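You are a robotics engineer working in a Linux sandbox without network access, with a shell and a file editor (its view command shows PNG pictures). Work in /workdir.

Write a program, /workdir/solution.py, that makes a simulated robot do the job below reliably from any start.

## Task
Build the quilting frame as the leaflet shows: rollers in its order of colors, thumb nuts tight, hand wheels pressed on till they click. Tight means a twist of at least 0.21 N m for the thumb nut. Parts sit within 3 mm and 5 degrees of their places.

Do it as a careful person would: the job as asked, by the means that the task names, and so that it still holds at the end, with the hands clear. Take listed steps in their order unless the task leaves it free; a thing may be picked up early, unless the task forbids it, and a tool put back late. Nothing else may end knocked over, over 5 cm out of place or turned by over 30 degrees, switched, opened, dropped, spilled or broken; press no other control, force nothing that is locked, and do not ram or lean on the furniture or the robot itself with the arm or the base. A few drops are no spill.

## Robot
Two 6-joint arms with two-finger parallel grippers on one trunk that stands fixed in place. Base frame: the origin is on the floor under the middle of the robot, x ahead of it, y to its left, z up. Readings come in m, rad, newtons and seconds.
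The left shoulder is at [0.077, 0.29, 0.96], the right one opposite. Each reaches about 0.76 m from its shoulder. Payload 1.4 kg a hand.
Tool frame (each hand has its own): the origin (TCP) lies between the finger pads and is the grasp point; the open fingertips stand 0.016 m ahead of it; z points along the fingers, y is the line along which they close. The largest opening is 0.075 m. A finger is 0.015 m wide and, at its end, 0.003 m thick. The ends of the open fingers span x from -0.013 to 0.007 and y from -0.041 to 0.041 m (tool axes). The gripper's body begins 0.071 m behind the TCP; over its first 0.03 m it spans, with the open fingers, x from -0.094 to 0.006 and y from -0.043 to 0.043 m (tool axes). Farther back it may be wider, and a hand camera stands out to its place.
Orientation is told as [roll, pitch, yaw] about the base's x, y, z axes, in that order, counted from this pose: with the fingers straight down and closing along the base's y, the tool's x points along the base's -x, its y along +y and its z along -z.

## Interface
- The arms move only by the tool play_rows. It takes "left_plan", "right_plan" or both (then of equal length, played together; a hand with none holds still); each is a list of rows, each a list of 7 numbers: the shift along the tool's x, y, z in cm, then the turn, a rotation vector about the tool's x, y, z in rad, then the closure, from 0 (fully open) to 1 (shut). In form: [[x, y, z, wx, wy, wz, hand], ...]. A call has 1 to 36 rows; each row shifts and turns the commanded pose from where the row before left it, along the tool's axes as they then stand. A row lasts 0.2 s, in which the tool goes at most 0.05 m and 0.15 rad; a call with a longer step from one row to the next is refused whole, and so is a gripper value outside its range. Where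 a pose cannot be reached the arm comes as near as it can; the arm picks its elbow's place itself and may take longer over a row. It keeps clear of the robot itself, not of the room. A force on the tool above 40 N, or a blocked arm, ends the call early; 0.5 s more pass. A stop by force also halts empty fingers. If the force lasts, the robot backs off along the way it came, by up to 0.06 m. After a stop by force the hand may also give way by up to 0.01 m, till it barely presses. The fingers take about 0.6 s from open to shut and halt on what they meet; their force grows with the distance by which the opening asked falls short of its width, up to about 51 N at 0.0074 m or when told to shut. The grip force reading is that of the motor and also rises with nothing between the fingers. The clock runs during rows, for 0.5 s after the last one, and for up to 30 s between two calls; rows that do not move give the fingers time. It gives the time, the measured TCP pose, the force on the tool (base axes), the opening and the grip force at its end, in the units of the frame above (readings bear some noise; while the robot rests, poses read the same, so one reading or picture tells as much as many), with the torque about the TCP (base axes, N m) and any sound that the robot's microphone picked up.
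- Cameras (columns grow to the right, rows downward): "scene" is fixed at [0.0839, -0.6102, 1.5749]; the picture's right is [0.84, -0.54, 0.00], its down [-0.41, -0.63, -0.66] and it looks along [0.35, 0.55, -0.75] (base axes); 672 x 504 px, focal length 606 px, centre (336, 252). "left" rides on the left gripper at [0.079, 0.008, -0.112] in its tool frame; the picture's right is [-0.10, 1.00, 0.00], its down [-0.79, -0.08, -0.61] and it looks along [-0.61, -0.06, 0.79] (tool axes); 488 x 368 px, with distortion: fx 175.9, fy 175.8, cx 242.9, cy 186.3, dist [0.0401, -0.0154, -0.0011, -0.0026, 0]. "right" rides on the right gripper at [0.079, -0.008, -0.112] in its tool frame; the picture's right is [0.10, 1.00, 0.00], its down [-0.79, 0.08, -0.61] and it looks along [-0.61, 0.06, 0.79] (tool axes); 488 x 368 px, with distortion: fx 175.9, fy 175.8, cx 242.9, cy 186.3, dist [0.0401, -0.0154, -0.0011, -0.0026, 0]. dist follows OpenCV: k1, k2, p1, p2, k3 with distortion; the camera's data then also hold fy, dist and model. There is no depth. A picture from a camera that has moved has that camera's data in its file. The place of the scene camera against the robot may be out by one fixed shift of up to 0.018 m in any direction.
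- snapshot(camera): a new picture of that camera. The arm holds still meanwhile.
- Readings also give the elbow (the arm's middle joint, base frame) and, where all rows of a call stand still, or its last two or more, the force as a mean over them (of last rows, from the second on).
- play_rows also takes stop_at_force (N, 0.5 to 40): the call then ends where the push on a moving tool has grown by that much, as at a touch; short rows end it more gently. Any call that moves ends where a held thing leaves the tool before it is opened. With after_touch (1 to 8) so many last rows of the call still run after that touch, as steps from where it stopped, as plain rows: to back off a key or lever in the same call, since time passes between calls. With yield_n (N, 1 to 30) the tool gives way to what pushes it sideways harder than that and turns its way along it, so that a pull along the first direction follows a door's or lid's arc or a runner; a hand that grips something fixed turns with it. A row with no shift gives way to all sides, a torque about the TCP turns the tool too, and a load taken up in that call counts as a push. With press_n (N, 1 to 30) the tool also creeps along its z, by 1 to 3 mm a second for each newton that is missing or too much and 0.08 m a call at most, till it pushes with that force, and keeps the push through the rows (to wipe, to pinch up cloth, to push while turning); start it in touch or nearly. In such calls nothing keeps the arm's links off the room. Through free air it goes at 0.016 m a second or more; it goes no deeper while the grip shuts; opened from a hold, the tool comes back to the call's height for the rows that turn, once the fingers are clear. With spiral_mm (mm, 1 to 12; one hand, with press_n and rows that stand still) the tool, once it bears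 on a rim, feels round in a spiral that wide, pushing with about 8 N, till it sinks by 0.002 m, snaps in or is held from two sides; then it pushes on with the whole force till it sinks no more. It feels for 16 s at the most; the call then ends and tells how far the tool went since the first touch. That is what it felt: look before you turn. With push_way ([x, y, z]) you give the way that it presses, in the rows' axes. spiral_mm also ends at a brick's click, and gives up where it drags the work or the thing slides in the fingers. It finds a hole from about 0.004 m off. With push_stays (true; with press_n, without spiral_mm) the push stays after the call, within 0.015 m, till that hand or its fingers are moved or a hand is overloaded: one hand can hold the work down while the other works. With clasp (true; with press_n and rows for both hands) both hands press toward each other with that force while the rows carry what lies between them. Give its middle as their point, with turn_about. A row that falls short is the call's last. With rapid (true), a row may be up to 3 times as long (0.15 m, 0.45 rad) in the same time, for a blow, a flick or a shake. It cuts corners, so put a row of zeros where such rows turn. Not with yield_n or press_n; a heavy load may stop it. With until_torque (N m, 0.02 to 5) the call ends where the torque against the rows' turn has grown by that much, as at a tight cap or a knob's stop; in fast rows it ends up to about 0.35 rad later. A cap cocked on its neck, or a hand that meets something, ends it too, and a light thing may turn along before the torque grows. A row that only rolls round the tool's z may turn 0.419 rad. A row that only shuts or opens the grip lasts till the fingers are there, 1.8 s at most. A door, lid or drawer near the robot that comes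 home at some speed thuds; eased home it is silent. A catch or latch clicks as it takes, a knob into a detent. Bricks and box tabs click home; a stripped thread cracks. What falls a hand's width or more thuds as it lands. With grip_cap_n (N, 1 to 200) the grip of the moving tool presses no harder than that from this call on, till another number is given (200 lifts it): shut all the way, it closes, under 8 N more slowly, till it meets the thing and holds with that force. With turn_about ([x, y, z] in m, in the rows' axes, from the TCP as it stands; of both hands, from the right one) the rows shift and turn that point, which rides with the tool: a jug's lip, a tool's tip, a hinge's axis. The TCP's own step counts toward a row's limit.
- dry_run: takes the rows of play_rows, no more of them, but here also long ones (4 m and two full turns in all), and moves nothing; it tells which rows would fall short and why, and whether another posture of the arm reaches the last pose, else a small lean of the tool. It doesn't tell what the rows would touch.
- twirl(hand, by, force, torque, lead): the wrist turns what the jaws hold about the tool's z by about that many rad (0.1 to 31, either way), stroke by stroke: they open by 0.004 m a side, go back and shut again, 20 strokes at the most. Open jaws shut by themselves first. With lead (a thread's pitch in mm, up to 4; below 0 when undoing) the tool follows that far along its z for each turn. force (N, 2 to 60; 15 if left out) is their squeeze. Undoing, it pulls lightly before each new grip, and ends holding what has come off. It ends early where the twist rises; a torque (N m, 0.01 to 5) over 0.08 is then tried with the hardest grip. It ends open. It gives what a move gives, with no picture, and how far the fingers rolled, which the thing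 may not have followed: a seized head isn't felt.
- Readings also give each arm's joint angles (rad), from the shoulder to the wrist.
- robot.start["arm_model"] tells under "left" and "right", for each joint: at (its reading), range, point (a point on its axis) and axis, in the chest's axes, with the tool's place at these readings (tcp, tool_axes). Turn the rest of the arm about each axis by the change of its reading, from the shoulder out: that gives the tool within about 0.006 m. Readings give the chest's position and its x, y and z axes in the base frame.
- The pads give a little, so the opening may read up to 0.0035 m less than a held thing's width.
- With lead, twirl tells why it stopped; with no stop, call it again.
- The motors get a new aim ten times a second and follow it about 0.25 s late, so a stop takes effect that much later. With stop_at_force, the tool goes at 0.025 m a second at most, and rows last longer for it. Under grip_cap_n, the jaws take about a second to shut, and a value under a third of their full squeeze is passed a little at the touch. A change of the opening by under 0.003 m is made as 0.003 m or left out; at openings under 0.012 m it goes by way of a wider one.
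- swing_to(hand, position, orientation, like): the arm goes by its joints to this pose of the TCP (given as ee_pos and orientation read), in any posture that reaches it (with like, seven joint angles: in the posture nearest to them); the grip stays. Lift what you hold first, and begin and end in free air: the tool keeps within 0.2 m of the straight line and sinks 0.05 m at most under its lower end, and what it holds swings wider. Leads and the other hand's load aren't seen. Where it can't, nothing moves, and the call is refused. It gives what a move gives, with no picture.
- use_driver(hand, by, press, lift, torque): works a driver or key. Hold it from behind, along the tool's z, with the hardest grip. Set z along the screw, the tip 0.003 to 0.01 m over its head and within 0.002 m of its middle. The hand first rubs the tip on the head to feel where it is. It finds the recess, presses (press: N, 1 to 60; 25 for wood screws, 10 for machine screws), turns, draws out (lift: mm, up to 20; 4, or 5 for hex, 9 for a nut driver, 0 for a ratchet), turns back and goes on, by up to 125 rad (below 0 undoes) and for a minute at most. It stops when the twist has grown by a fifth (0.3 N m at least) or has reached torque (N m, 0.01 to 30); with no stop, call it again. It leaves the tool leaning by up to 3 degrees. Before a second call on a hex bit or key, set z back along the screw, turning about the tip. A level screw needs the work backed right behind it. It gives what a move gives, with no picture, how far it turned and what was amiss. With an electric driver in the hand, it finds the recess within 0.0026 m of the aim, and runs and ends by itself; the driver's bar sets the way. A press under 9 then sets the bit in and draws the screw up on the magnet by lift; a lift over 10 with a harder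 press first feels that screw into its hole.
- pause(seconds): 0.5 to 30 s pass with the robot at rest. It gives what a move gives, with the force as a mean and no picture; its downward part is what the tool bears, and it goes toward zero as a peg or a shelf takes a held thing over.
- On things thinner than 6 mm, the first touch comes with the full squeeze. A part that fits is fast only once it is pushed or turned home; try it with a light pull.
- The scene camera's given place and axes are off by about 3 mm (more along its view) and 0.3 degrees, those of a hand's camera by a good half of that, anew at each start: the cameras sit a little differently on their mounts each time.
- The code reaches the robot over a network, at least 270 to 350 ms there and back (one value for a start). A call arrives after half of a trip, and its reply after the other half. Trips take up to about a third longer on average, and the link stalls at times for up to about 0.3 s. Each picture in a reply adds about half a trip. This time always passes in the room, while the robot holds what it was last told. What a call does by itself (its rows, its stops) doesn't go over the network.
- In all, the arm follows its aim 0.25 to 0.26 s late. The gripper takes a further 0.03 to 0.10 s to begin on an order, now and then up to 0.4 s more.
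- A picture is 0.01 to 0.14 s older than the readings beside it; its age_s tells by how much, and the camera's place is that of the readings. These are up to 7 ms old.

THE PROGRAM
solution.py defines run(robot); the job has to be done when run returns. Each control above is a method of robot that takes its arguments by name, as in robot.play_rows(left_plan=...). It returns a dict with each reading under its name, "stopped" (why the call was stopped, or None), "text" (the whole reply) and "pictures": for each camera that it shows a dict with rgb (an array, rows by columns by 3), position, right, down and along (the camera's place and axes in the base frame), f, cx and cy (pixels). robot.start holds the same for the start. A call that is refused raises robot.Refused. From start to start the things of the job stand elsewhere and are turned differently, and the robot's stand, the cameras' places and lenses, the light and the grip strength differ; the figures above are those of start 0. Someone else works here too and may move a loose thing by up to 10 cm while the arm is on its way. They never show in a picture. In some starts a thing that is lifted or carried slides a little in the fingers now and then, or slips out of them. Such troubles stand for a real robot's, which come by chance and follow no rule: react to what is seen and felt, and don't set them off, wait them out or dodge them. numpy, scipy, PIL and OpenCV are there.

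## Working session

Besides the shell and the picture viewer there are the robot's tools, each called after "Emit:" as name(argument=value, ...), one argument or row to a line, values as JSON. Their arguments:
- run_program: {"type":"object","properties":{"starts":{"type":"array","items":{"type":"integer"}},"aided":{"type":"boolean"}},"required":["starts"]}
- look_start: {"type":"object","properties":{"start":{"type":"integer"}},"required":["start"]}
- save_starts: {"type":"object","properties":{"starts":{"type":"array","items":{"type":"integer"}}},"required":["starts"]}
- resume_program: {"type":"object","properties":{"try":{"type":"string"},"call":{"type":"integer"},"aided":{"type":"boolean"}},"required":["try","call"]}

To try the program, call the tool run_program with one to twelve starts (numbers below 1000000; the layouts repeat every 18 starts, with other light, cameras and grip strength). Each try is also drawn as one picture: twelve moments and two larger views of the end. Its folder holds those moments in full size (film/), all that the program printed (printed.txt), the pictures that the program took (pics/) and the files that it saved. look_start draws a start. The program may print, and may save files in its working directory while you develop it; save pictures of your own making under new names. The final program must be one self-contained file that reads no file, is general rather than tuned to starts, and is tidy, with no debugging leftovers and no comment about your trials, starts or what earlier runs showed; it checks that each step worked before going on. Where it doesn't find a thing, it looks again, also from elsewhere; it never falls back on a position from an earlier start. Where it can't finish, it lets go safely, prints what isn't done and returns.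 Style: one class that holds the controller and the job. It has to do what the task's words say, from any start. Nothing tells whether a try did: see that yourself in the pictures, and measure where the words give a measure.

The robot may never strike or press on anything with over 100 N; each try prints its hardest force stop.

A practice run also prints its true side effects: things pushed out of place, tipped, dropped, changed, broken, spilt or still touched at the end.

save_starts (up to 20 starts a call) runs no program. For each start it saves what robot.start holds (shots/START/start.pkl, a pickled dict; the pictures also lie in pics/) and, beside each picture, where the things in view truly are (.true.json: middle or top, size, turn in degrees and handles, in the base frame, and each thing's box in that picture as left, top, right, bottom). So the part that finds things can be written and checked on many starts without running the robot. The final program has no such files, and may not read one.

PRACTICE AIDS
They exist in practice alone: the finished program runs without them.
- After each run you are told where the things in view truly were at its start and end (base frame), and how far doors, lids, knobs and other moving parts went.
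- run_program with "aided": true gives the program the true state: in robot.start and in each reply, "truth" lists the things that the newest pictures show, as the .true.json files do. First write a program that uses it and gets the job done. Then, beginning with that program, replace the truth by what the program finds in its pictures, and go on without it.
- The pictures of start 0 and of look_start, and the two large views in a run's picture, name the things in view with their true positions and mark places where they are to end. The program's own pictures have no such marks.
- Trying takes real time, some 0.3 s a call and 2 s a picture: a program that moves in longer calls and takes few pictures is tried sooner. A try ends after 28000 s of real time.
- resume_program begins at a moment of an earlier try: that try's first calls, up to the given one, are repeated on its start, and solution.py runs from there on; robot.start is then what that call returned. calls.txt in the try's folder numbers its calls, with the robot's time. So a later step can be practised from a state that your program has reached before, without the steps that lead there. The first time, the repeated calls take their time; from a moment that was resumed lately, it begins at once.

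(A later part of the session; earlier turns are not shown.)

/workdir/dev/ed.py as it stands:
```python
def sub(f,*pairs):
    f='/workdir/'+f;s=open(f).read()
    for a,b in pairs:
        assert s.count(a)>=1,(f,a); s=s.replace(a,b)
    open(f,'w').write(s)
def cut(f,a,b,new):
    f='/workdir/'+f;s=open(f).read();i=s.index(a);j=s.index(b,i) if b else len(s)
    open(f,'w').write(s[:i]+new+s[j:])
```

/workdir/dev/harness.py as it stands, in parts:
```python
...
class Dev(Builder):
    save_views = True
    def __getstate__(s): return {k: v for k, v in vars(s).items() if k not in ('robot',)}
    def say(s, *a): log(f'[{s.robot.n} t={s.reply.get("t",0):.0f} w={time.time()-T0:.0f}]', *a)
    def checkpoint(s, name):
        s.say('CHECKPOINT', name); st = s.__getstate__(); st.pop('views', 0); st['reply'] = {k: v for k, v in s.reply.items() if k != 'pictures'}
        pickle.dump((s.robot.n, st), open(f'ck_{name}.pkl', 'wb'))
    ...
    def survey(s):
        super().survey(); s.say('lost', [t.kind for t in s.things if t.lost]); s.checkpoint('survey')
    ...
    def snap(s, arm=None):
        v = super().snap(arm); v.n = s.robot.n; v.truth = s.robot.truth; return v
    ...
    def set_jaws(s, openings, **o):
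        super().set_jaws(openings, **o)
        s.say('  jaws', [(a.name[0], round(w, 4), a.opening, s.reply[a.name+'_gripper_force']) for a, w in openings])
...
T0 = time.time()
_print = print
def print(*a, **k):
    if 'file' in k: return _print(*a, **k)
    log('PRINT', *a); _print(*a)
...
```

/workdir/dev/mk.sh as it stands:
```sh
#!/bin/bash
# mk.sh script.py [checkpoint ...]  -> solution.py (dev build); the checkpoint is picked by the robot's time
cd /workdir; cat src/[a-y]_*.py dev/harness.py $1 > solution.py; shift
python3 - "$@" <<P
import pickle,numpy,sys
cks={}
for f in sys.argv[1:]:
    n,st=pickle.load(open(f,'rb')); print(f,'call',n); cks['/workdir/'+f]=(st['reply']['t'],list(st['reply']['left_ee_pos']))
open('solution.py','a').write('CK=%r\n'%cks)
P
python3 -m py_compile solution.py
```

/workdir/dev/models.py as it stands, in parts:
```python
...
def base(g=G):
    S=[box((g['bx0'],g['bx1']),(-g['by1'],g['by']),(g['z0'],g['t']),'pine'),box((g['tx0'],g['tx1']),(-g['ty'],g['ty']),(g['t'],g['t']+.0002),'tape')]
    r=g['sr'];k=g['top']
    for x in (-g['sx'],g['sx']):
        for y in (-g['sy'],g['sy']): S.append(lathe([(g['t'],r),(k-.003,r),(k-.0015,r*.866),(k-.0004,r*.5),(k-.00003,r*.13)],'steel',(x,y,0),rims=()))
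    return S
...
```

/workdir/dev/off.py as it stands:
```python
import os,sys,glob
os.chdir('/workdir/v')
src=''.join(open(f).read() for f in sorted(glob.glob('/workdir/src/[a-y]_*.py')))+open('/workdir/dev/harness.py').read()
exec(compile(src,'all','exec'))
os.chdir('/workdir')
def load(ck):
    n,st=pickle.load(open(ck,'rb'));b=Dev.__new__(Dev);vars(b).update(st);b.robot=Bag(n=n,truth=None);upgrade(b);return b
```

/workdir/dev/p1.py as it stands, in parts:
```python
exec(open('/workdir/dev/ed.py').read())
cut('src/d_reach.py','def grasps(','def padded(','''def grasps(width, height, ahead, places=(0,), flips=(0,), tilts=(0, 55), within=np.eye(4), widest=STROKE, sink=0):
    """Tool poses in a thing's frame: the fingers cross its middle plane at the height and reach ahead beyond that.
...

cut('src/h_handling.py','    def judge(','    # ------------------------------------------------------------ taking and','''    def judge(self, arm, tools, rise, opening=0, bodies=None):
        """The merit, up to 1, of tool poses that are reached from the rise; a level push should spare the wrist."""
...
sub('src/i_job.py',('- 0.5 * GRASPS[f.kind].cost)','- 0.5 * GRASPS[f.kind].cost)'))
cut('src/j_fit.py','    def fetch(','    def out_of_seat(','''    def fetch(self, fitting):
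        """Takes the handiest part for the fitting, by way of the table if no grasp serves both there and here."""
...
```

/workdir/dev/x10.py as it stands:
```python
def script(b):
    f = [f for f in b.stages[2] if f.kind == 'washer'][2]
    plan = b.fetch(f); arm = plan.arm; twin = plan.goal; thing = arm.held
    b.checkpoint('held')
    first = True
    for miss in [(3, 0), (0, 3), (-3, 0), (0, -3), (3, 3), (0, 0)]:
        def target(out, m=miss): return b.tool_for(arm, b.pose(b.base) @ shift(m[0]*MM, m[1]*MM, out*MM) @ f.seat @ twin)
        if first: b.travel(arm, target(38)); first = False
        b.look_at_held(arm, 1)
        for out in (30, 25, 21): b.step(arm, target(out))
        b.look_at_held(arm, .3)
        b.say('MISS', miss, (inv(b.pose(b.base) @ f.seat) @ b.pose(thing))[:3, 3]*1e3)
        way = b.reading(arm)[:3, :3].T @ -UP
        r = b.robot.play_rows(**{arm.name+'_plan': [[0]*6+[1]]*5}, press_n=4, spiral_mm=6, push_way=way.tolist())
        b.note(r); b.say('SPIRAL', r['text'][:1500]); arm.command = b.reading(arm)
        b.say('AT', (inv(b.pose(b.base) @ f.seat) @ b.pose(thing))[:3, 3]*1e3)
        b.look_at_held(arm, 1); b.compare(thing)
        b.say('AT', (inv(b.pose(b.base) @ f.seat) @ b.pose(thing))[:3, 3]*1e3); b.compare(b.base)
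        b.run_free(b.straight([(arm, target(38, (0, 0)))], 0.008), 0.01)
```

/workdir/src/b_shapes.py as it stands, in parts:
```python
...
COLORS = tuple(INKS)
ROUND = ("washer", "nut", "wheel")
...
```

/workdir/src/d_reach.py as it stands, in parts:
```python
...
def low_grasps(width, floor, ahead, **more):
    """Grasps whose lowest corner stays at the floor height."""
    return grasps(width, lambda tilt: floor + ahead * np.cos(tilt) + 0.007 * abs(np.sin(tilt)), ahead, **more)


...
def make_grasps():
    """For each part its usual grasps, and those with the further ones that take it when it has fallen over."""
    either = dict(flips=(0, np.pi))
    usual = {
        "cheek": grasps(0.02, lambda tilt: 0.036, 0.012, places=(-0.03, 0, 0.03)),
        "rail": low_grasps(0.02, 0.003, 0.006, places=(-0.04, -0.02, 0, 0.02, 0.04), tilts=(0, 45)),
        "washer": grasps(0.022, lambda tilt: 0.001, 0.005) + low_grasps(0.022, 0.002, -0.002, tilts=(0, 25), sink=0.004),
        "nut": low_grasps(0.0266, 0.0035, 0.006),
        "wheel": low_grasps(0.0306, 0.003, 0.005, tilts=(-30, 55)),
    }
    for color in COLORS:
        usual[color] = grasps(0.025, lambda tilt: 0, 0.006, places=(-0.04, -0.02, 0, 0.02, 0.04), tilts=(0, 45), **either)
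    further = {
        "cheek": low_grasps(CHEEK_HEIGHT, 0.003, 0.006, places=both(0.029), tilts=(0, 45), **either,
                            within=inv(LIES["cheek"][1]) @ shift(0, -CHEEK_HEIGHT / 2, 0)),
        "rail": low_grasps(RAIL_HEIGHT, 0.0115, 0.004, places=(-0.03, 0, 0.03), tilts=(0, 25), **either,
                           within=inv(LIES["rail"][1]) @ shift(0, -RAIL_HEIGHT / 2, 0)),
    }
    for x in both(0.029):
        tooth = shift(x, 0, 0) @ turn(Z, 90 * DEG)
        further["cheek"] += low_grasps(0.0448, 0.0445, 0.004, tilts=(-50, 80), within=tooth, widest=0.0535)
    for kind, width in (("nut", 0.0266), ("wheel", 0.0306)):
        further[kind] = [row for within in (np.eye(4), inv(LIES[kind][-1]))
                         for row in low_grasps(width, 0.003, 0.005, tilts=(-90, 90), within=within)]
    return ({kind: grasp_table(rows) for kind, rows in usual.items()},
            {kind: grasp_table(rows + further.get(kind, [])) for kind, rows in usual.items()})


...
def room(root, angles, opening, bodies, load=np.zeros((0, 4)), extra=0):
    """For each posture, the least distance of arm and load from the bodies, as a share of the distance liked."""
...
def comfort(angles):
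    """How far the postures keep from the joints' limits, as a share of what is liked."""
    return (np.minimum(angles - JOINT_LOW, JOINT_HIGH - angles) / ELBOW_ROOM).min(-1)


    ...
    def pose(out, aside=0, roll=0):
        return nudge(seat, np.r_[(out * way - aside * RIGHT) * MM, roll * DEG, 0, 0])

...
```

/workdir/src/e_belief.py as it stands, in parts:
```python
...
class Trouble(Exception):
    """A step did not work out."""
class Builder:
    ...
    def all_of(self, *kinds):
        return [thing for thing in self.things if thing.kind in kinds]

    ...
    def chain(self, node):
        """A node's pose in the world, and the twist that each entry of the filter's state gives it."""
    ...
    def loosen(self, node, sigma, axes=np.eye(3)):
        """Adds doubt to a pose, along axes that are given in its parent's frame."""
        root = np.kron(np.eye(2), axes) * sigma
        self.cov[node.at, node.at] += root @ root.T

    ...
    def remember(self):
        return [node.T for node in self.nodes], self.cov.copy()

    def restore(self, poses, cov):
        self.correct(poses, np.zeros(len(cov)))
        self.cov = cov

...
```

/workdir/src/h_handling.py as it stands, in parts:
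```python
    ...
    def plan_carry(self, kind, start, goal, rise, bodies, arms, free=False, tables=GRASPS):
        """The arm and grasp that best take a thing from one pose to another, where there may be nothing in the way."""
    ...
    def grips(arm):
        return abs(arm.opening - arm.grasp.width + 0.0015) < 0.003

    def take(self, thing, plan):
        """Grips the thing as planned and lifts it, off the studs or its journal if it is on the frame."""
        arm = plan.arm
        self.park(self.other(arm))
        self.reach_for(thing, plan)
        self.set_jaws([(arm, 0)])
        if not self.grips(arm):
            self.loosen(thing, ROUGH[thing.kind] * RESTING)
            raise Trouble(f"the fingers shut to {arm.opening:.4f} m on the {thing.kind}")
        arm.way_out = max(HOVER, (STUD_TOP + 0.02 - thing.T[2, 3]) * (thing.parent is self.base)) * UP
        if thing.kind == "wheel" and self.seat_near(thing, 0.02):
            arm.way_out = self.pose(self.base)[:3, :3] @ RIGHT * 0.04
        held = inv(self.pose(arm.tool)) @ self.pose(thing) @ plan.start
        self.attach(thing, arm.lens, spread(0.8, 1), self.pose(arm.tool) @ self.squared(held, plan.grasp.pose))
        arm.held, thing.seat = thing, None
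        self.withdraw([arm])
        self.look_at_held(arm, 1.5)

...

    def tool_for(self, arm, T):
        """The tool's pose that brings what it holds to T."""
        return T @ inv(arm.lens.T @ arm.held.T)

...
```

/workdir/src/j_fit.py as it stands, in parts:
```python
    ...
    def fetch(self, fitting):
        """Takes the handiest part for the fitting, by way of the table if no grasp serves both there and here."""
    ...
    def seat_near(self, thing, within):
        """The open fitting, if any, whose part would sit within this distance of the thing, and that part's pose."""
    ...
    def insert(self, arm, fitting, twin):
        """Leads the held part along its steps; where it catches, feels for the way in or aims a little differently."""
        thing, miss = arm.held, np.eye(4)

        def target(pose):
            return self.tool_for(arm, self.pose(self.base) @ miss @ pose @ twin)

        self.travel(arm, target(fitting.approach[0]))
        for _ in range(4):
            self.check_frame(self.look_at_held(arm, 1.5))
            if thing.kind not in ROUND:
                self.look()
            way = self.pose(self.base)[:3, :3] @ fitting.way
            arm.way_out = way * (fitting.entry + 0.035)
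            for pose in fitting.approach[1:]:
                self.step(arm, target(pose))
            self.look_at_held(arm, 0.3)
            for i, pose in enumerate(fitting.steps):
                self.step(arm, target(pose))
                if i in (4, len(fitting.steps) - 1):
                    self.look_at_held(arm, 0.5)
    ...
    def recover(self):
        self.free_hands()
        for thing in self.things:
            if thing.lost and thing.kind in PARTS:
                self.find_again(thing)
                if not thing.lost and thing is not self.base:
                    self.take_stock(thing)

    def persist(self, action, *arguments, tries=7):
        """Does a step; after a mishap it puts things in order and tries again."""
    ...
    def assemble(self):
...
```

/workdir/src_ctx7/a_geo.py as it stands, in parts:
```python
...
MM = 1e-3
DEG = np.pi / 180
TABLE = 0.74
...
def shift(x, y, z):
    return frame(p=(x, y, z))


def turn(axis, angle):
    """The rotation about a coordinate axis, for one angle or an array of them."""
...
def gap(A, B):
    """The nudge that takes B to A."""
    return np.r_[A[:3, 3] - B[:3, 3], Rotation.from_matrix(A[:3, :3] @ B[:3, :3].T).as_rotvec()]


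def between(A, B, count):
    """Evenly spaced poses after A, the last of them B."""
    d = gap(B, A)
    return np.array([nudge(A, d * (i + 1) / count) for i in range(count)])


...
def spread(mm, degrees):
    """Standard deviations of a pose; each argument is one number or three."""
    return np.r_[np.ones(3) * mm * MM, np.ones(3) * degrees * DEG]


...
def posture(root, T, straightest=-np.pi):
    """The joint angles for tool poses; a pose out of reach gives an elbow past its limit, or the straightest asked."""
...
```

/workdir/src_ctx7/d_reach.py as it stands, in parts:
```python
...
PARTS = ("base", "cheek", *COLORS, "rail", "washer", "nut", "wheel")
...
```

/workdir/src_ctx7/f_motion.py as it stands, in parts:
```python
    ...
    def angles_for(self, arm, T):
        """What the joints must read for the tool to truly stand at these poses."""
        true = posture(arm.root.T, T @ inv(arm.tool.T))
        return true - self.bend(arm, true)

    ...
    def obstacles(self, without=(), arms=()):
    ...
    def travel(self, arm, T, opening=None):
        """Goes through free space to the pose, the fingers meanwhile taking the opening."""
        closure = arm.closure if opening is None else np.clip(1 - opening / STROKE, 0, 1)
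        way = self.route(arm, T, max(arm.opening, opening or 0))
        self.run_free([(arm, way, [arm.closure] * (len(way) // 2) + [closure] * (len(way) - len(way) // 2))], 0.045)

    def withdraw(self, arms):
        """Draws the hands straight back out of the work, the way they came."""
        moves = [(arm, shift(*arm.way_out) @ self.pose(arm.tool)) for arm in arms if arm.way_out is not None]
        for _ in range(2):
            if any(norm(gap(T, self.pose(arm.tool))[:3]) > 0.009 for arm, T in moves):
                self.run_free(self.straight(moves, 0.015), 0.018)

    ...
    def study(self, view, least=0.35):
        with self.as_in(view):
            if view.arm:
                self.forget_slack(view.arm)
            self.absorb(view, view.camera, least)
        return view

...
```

```bash
cd /workdir && python3 - <<'E'
exec(open('/workdir/dev/ed.py').read())
sub('src/d_reach.py',(''' + low_grasps(0.022, 0.002, -0.002, tilts=(0, 25), sink=0.004),''',','),
('''    for color in COLORS:
        usual[color]''','''    for tilt in range(0, 51, 10):
        corner = shift(max(0.007 * np.cos(tilt * DEG) - MM / np.tan(max(tilt, 1) * DEG), 0), 0, 0)
        usual["washer"] += low_grasps(0.022, 0.002, 0, tilts=(tilt, tilt), within=corner, sink=0.004)
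    for color in COLORS:
        usual[color]'''))
E
cat > dev/rp.py <<'E'
exec(open('/workdir/dev/off.py').read())
def pictures(run):
    rec=pickle.load(open(f'/workdir/runs/{run}/rec.pkl','rb'))
    files=[f for f in sorted(glob.glob(f'/workdir/runs/{run}/pics/*.png'),key=lambda f:int(os.path.basename(f).split('_')[0])) if not os.path.basename(f).startswith('000_')]
    snaps=[r for r in rec if r[1]=='snapshot']; assert len(snaps)<=len(files),(len(snaps),len(files))
    files=files[len(files)-len(snaps):]
    return rec,{r[0]:f for r,f in zip(snaps,files)}
def picture(f):
    p=json.load(open(f[:-4]+'.json')); p['rgb']=cv2.imread(f)[...,::-1]; return p
class Done(Exception): pass
class Replay:
    """Gives the recorded replies; an extra snapshot that the record lacks raises Skip."""
    def __init__(s,run,n,last=10**9): s.all,s.pics=pictures(run); s.by={r[0]:r for r in s.all}; s.n=n; s.truth=None; s.rec=[]; s.last=last; s.Refused=Done
    def next(s,name):
        s.n+=1
        if s.n>s.last or s.n not in s.by: raise Done()
        n,nm,kw,r=s.by[s.n]; assert nm==name,(s.n,nm,name)
        if r.get('truth'): s.truth=r['truth']
        return kw,dict(r)
    def snapshot(s,camera):
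        kw,r=s.next('snapshot'); assert kw['camera']==camera; r['pictures']={camera:picture(s.pics[s.n])}; return r
    def play_rows(s,**k): return s.next('play_rows')[1]
E
cat > dev/r1.py <<'E'
exec(open('/workdir/dev/rp.py').read())
# replay one put and report narrow and wide matches of the held thing
class R(Dev):
    save_views=False
    def look(s,arm=None):
        if arm is None and s.robot.by.get(s.robot.n+1,(0,0,{}))[2].get('camera')!='scene': return None
        return super().look(arm)
    def look_at_held(s,arm,slide=1):
        thing,pads=arm.held,arm.lens.T[:3,:3].T
        if slide>1:
            s.loosen(thing,slide*spread((1,.1,1),(.1,1.5,.1)),pads); T=thing.T; view=s.look(arm); m=thing.match; T1=thing.T; before=s.remember(); out=[]
            for k in range(2):
                s.loosen(thing,spread((5,.3,5),(.3,7,.3)),pads); s.study(view); d=gap(thing.T,T1); out+=['%.2f'%thing.match,(np.r_[pads.T@d[:3],pads.T@d[3:]]*U)[[0,2,4]].round(1)]; s.restore(*before)
            _print(s.robot.n,thing.kind,'shown %.0f narrow %.2f wide'%(thing.shown,m),*out); return view
        return super().look_at_held(arm,slide)
for a in sys.argv[1:]:
    run,ck,last=a.split(':'); b=load(f'runs/{run}/ck_{ck}.pkl'); b.__class__=R; b.robot=Replay(run,b.robot.n,int(last)); os.chdir('/workdir/v')
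    try: b.assemble()
    except (Done,AssertionError) as e: _print('end',b.robot.n,e)
    os.chdir('/workdir')
E
python3 dev/r1.py 027_start45:survey:45 027_start43:survey:300 2>&1 | tail -30; python3 dev/q9.py runs/027_start43/ck_k8.pkl washer 0 3
```

```text
27 cheek shown 49 narrow 0.99 wide 0.85 [0.4 0.3 0. ] 0.84 [ 0.4  0.3 -0. ]
29 cheek shown 55 narrow 0.57 wide 0.83 [ 2.   2.3 -0.8] 0.86 [-2.5 -2.  -0.5]
The cheek catches on its way in.
40 cheek shown 79 narrow 0.82 wide 0.82 [-0.1 -0.  -0. ] 0.82 [-0.1 -0.  -0. ]
end 46 
27 cheek shown 32 narrow 0.95 wide 0.80 [-0.1 -0.  -0. ] 0.81 [-0.1 -0.  -0. ]
29 cheek shown 44 narrow 0.68 wide 0.68 [0.4 0.3 0.1] 0.66 [0.3 0.3 0.1]
58 cheek shown 147 narrow 0.77 wide 0.78 [ 0.  0. -0.] 0.77 [0. 0. 0.]
60 cheek shown 159 narrow 0.82 wide 0.80 [0. 0. 0.] 0.80 [0. 0. 0.]
112 orange shown 68 narrow 0.64 wide 0.71 [0.6 1.  0.9] 0.70 [0.6 1.  0.9]
114 orange shown 65 narrow 0.66 wide 0.67 [-0. -0. -0.] 0.66 [ 0. -0.  0.]
141 white shown 62 narrow 0.70 wide 0.70 [ 0.  -0.1  0. ] 0.70 [ 0.  -0.1  0. ]
143 white shown 61 narrow 0.61 wide 0.62 [-0.2  0.4 -0.3] 0.62 [-0.2  0.5 -0.3]
170 blue shown 73 narrow 0.85 wide 0.82 [-0.5  0.4 -0.1] 0.82 [-0.5  0.4 -0.1]
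172 blue shown 80 narrow 0.70 wide 0.70 [ 0. -0.  0.] 0.71 [-0. -0.  0.]
222 rail shown 85 narrow 0.87 wide 0.88 [0.  0.1 0. ] 0.88 [0. 0. 0.]
224 rail shown 69 narrow 0.77 wide 0.76 [0.1 0.1 0.1] 0.76 [0.1 0.1 0.1]
252 rail shown 78 narrow 0.82 wide 0.80 [0.  0.3 0.2] 0.80 [0.  0.3 0.2]
254 rail shown 89 narrow 0.68 wide 0.67 [0.  0.3 0.2] 0.68 [0.1 0.4 0.3]
283 washer shown 0 narrow 0.16 wide 0.00 [0. 0. 0.] 0.00 [0. 0. 0.]
285 washer shown 0 narrow 0.00 wide 0.00 [0. 0. 0.] 0.00 [0. 0. 0.]
end 288 (288, 'snapshot', 'play_rows')
washer [0.645 0.452] -164 FINAL 0.46
washer [0.463 0.394] -97 FINAL 0.46
washer [0.6   0.457] 10 FINAL 0.46
```

```bash
cd /workdir && python3 - <<'E'
exec(open('/workdir/dev/ed.py').read())
cut('src/h_handling.py','    def look_at_held(','    def tool_for(','''    def look_at_held(self, arm, slide=1, far=False):
        """Looks at what the hand holds, allowing that it has slid along the pads: a little, or even far if that fits better."""
        thing, pads = arm.held, arm.lens.T[:3, :3].T
        if not self.grips(arm):
            raise Trouble(f"the {thing.kind} has slipped from the fingers")
        views = [self.snap(arm)] + ([self.snap()] if far and thing.kind not in ROUND else [])
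        near, wide = slide * spread((1, 0.1, 1), (0.1, 1.5, 0.1)), spread((5, 0.3, 5), (0.3, 6, 0.3))
        (poses, cov), trials = self.remember(), []
        for sigma, order in [(near, views)] + [(wide, views), (wide, views[::-1])] * far:
            self.restore(poses, cov.copy())
            self.loosen(thing, sigma, pads)
            merit = 0
            for view in order:
                self.study(view)
                merit += (thing.match - 0.5) * thing.shown + (sigma is near) * (2 + 0.04 * thing.shown)
            trials.append((merit, self.remember()))
        self.restore(*max(trials, key=lambda trial: trial[0])[1])
        if far: self.say("HELD", thing.kind, [(round(m, 1), (gap(st[0][self.nodes.index(thing) if 0 else [n is thing for n in self.nodes].index(True)], poses[[n is thing for n in self.nodes].index(True)]) * U).round(1)) for m, st in trials])  # DEV
        return self.study(views[0]) if far else views[0]

''')
sub('src/h_handling.py',('self.look_at_held(arm, 1.5)','self.look_at_held(arm, far=True)'),
('''        self.withdraw([arm])
        self.look_at_held(arm, far=True)''','''        self.withdraw([arm])
        self.look_at_held(arm)'''))
sub('src/j_fit.py',('''self.look_at_held(arm, 1.5))
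            if thing.kind not in ROUND:
                self.look()
''','''self.look_at_held(arm, 1.5, far=True))
'''))
E
cat > dev/x11.py <<'E'
# deliberate drops: the scenario goes by the layout's number of the start
def script(b):
    b.survey()
    code = int(round(b.robot.start['pictures']['scene']['position'][0]*1e4 + b.base.T[0,3]*0)) 
E
grep -n "def script" -A6 dev/x0.py dev/x10.py | head -30; python3 - <<'E'
import pickle
s=pickle.load(open('/workdir/shots/3/start.pkl','rb')); print(s.keys())
E
```

```text
dev/x0.py:1:def script(b): b.build()
--
dev/x10.py:1:def script(b):
dev/x10.py-2-    f = [f for f in b.stages[2] if f.kind == 'washer'][2]
dev/x10.py-3-    plan = b.fetch(f); arm = plan.arm; twin = plan.goal; thing = arm.held
dev/x10.py-4-    b.checkpoint('held')
dev/x10.py-5-    first = True
dev/x10.py-6-    for miss in [(3, 0), (0, 3), (-3, 0), (0, -3), (3, 3), (0, 0)]:
dev/x10.py-7-        def target(out, m=miss): return b.tool_for(arm, b.pose(b.base) @ shift(m[0]*MM, m[1]*MM, out*MM) @ f.seat @ twin)
dict_keys(['stopped', 'text', 't', 'left_ee_pos', 'left_orientation', 'left_ft_force', 'left_wrist_torque', 'left_opening', 'left_gripper_force', 'left_joint angles', 'left_elbow', 'right_ee_pos', 'right_orientation', 'right_ft_force', 'right_wrist_torque', 'right_opening', 'right_gripper_force', 'right_joint angles', 'right_elbow', 'chest position', 'chest axes', 'pictures', 'arm_model'])
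```

```bash
cd /workdir && cat > dev/x11.py <<'E'
# deliberate drops and their recovery
def drop(b, f, mode, rng):
    plan = b.persist(b.fetch, f, tries=3); arm = plan.arm; thing = arm.held; T0 = b.pose(arm.tool)
    T1 = b.tool_for(arm, b.pose(b.base) @ f.approach[0] @ plan.goal)
    for k in range(200):
        if mode == 'top': T = shift(*rng.normal(0, .003, 2), 0) @ T1
        elif mode == 'mid': T = between(T0, T1, 10)[rng.integers(2, 8) if f.kind in ('cheek', 'rail') + COLORS else rng.integers(0, 3)]; T[2, 3] = TABLE + rng.uniform(.13, .19)
        else: T = shift(0, 0, .02) @ T0 @ turn(X, rng.choice([-1, 1]) * rng.uniform(.4, .8)) @ turn(Y, rng.uniform(-.7, .7) * (f.kind in ROUND))
        a = b.angles_for(arm, T)[None]
        if comfort(a)[0] > .4 and room(arm.root.T, posture(arm.root.T, T[None]), .05, b.obstacles(), b.load(arm))[0] > .9: break
    else: T = T0
    b.travel(arm, T); b.say('DROP', f.kind, mode, b.pose(thing)[:3, 3], b.pose(thing)[2, :3])
    b.set_jaws([(arm, arm.opening + .012)]); b.set_jaws([(arm, 0)]); b.checkpoint('drop%d' % b.robot.n)
    b.recover()
def script(b):
    b.survey(); rng = np.random.default_rng(int(abs(b.base.T[0, 3]) * 1e6))
    F = {}
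    for f in itertools.chain(*b.stages): F.setdefault(f.kind, []).append(f)
    def attempt(f, mode, full):
        try:
            drop(b, f, mode, rng)
            if full: b.persist(b.install, f, tries=4)
            else:
                t = b.persist(b.fetch, f, tries=4).arm.held; b.say('GOT', t.kind); b.persist(b.free_hands, tries=3)
            b.say('RESULT ok', f.kind, mode)
        except Trouble as e:
            b.say('RESULT FAILED', f.kind, mode, e)
            try: b.persist(b.free_hands, tries=3)
            except Trouble: pass
            for t in b.things:
                if t.lost and t.kind in PARTS: t.kind = 'leaflet'
    first = rng.integers(2)
    for i in (0, 1):
        if i == first: attempt(F['cheek'][i], rng.choice(['roll', 'mid', 'top']), True)
        else:
            try: b.persist(b.install, F['cheek'][i], tries=3)
            except Trouble as e: b.say('RESULT FAILED plain cheek', e)
    for kind in ['rail', *rng.permutation(['nut', 'wheel', 'washer', rng.choice(COLORS)])[:3]]:
        kind = str(kind); f = F[kind][-1 if kind in ROUND and kind != 'wheel' else 0]
        if kind == 'nut': f = F[kind][-1]
        if kind == 'washer': f = F[kind][2]
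        loose = b.loose
        mode = rng.choice(['roll', 'mid'])
        chosen = b.loose(kind)[:1]
        b.fetch = lambda f, c=chosen: only(b, f, c)
        attempt(f, mode, False); del b.fetch
def only(b, f, chosen):
    others = [t for t in b.loose(f.kind) if t is not chosen[0]]
    keep = b.loose; b.loose = lambda kind: [t for t in Builder.loose(b, kind) if sys._getframe(1).f_code.co_name != 'fetch' or t is chosen[0]]
    b.loose = lambda kind: pick(b, kind, chosen)
    try: return Builder.fetch(b, f)
    finally: del b.loose
def pick(b, kind, chosen):
    import sys
    things = Builder.loose(b, kind)
    return [t for t in things if t is chosen[0]] if sys._getframe(2).f_code.co_name == 'fetch' else things
E
python3 - <<'E'
exec(open('/workdir/dev/ed.py').read())
sub('dev/harness.py',("if k not in ('robot',)}","if k not in ('robot', 'fetch', 'loose')}"))
sub('dev/x11.py',("    keep = b.loose; b.loose = lambda kind: [t for t in Builder.loose(b, kind) if sys._getframe(1).f_code.co_name != 'fetch' or t is chosen[0]]\n",""))
sub('dev/r1.py',("    def look_at_held(s,arm,slide=1):","    def snap(s,arm=None):\n        if arm is None and s.robot.by.get(s.robot.n+1,(0,0,{}))[2].get('camera')!='scene': return s.lastv\n        s.lastv=super().snap(arm); return s.lastv\n    def old(s,arm,slide=1):"))
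E
python3 dev/r1.py 027_start45:survey:45 ; grep HELD v/log.txt | cut -c1-250; python3 - <<'E'
import os
os.chdir('/workdir')
exec(open('/workdir/dev/off.py').read())
b=load('runs/027_start43/ck_k8.pkl')
for f in b.stages[2][3:]:
    base=b.pose(b.base); print(f.kind,[round(b.plan_carry(t.kind,b.pose(t),base@f.goal,f.rise,b.obstacles([t]),b.arms.values()).merit,2) for t in b.loose('washer')])
t=b.all_of('rail')[0]; print(b.seat_near(t,.003)); b.stages[2][0].thing=None;b.stages[2][1].thing=None; print(b.seat_near(t,.003)[1])
E
dev/mk.sh dev/x11.py
```

```text
The cheek catches on its way in.
end 40 (40, 'snapshot', 'play_rows')
[29 t=89 w=2] HELD cheek [(43.1, array([-0.3,  2. ,  4. , -0.9, -0.3,  0.2])), (27.1, array([ 0.2, -3.8,  4.7, -1.4, -0.3,  0.2])), (23.7, array([-0.3,  2.8,  4.2, -1.4, -0.4,  0.2]))]
[38 t=103 w=3] HELD cheek [(40.7, array([-0.1,  1. ,  0. , -0.1, -0. ,  0. ])), (28.0, array([ 0.4, -5.6,  0.7, -0.5, -0. ,  0.1])), (27.6, array([ 0.4, -5.7,  0.7, -0.4, -0. ,  0.1]))]
washer [0.68, 0.68, 0.63]
washer [1.0, 0.9, 0.76]
washer [0.99, 0.9, 0.74]
None
[[ 1.     0.     0.     0.   ]
 [ 0.     1.     0.    -0.1  ]
 [ 0.     0.     1.     0.073]
 [ 0.     0.     0.     1.   ]]
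```

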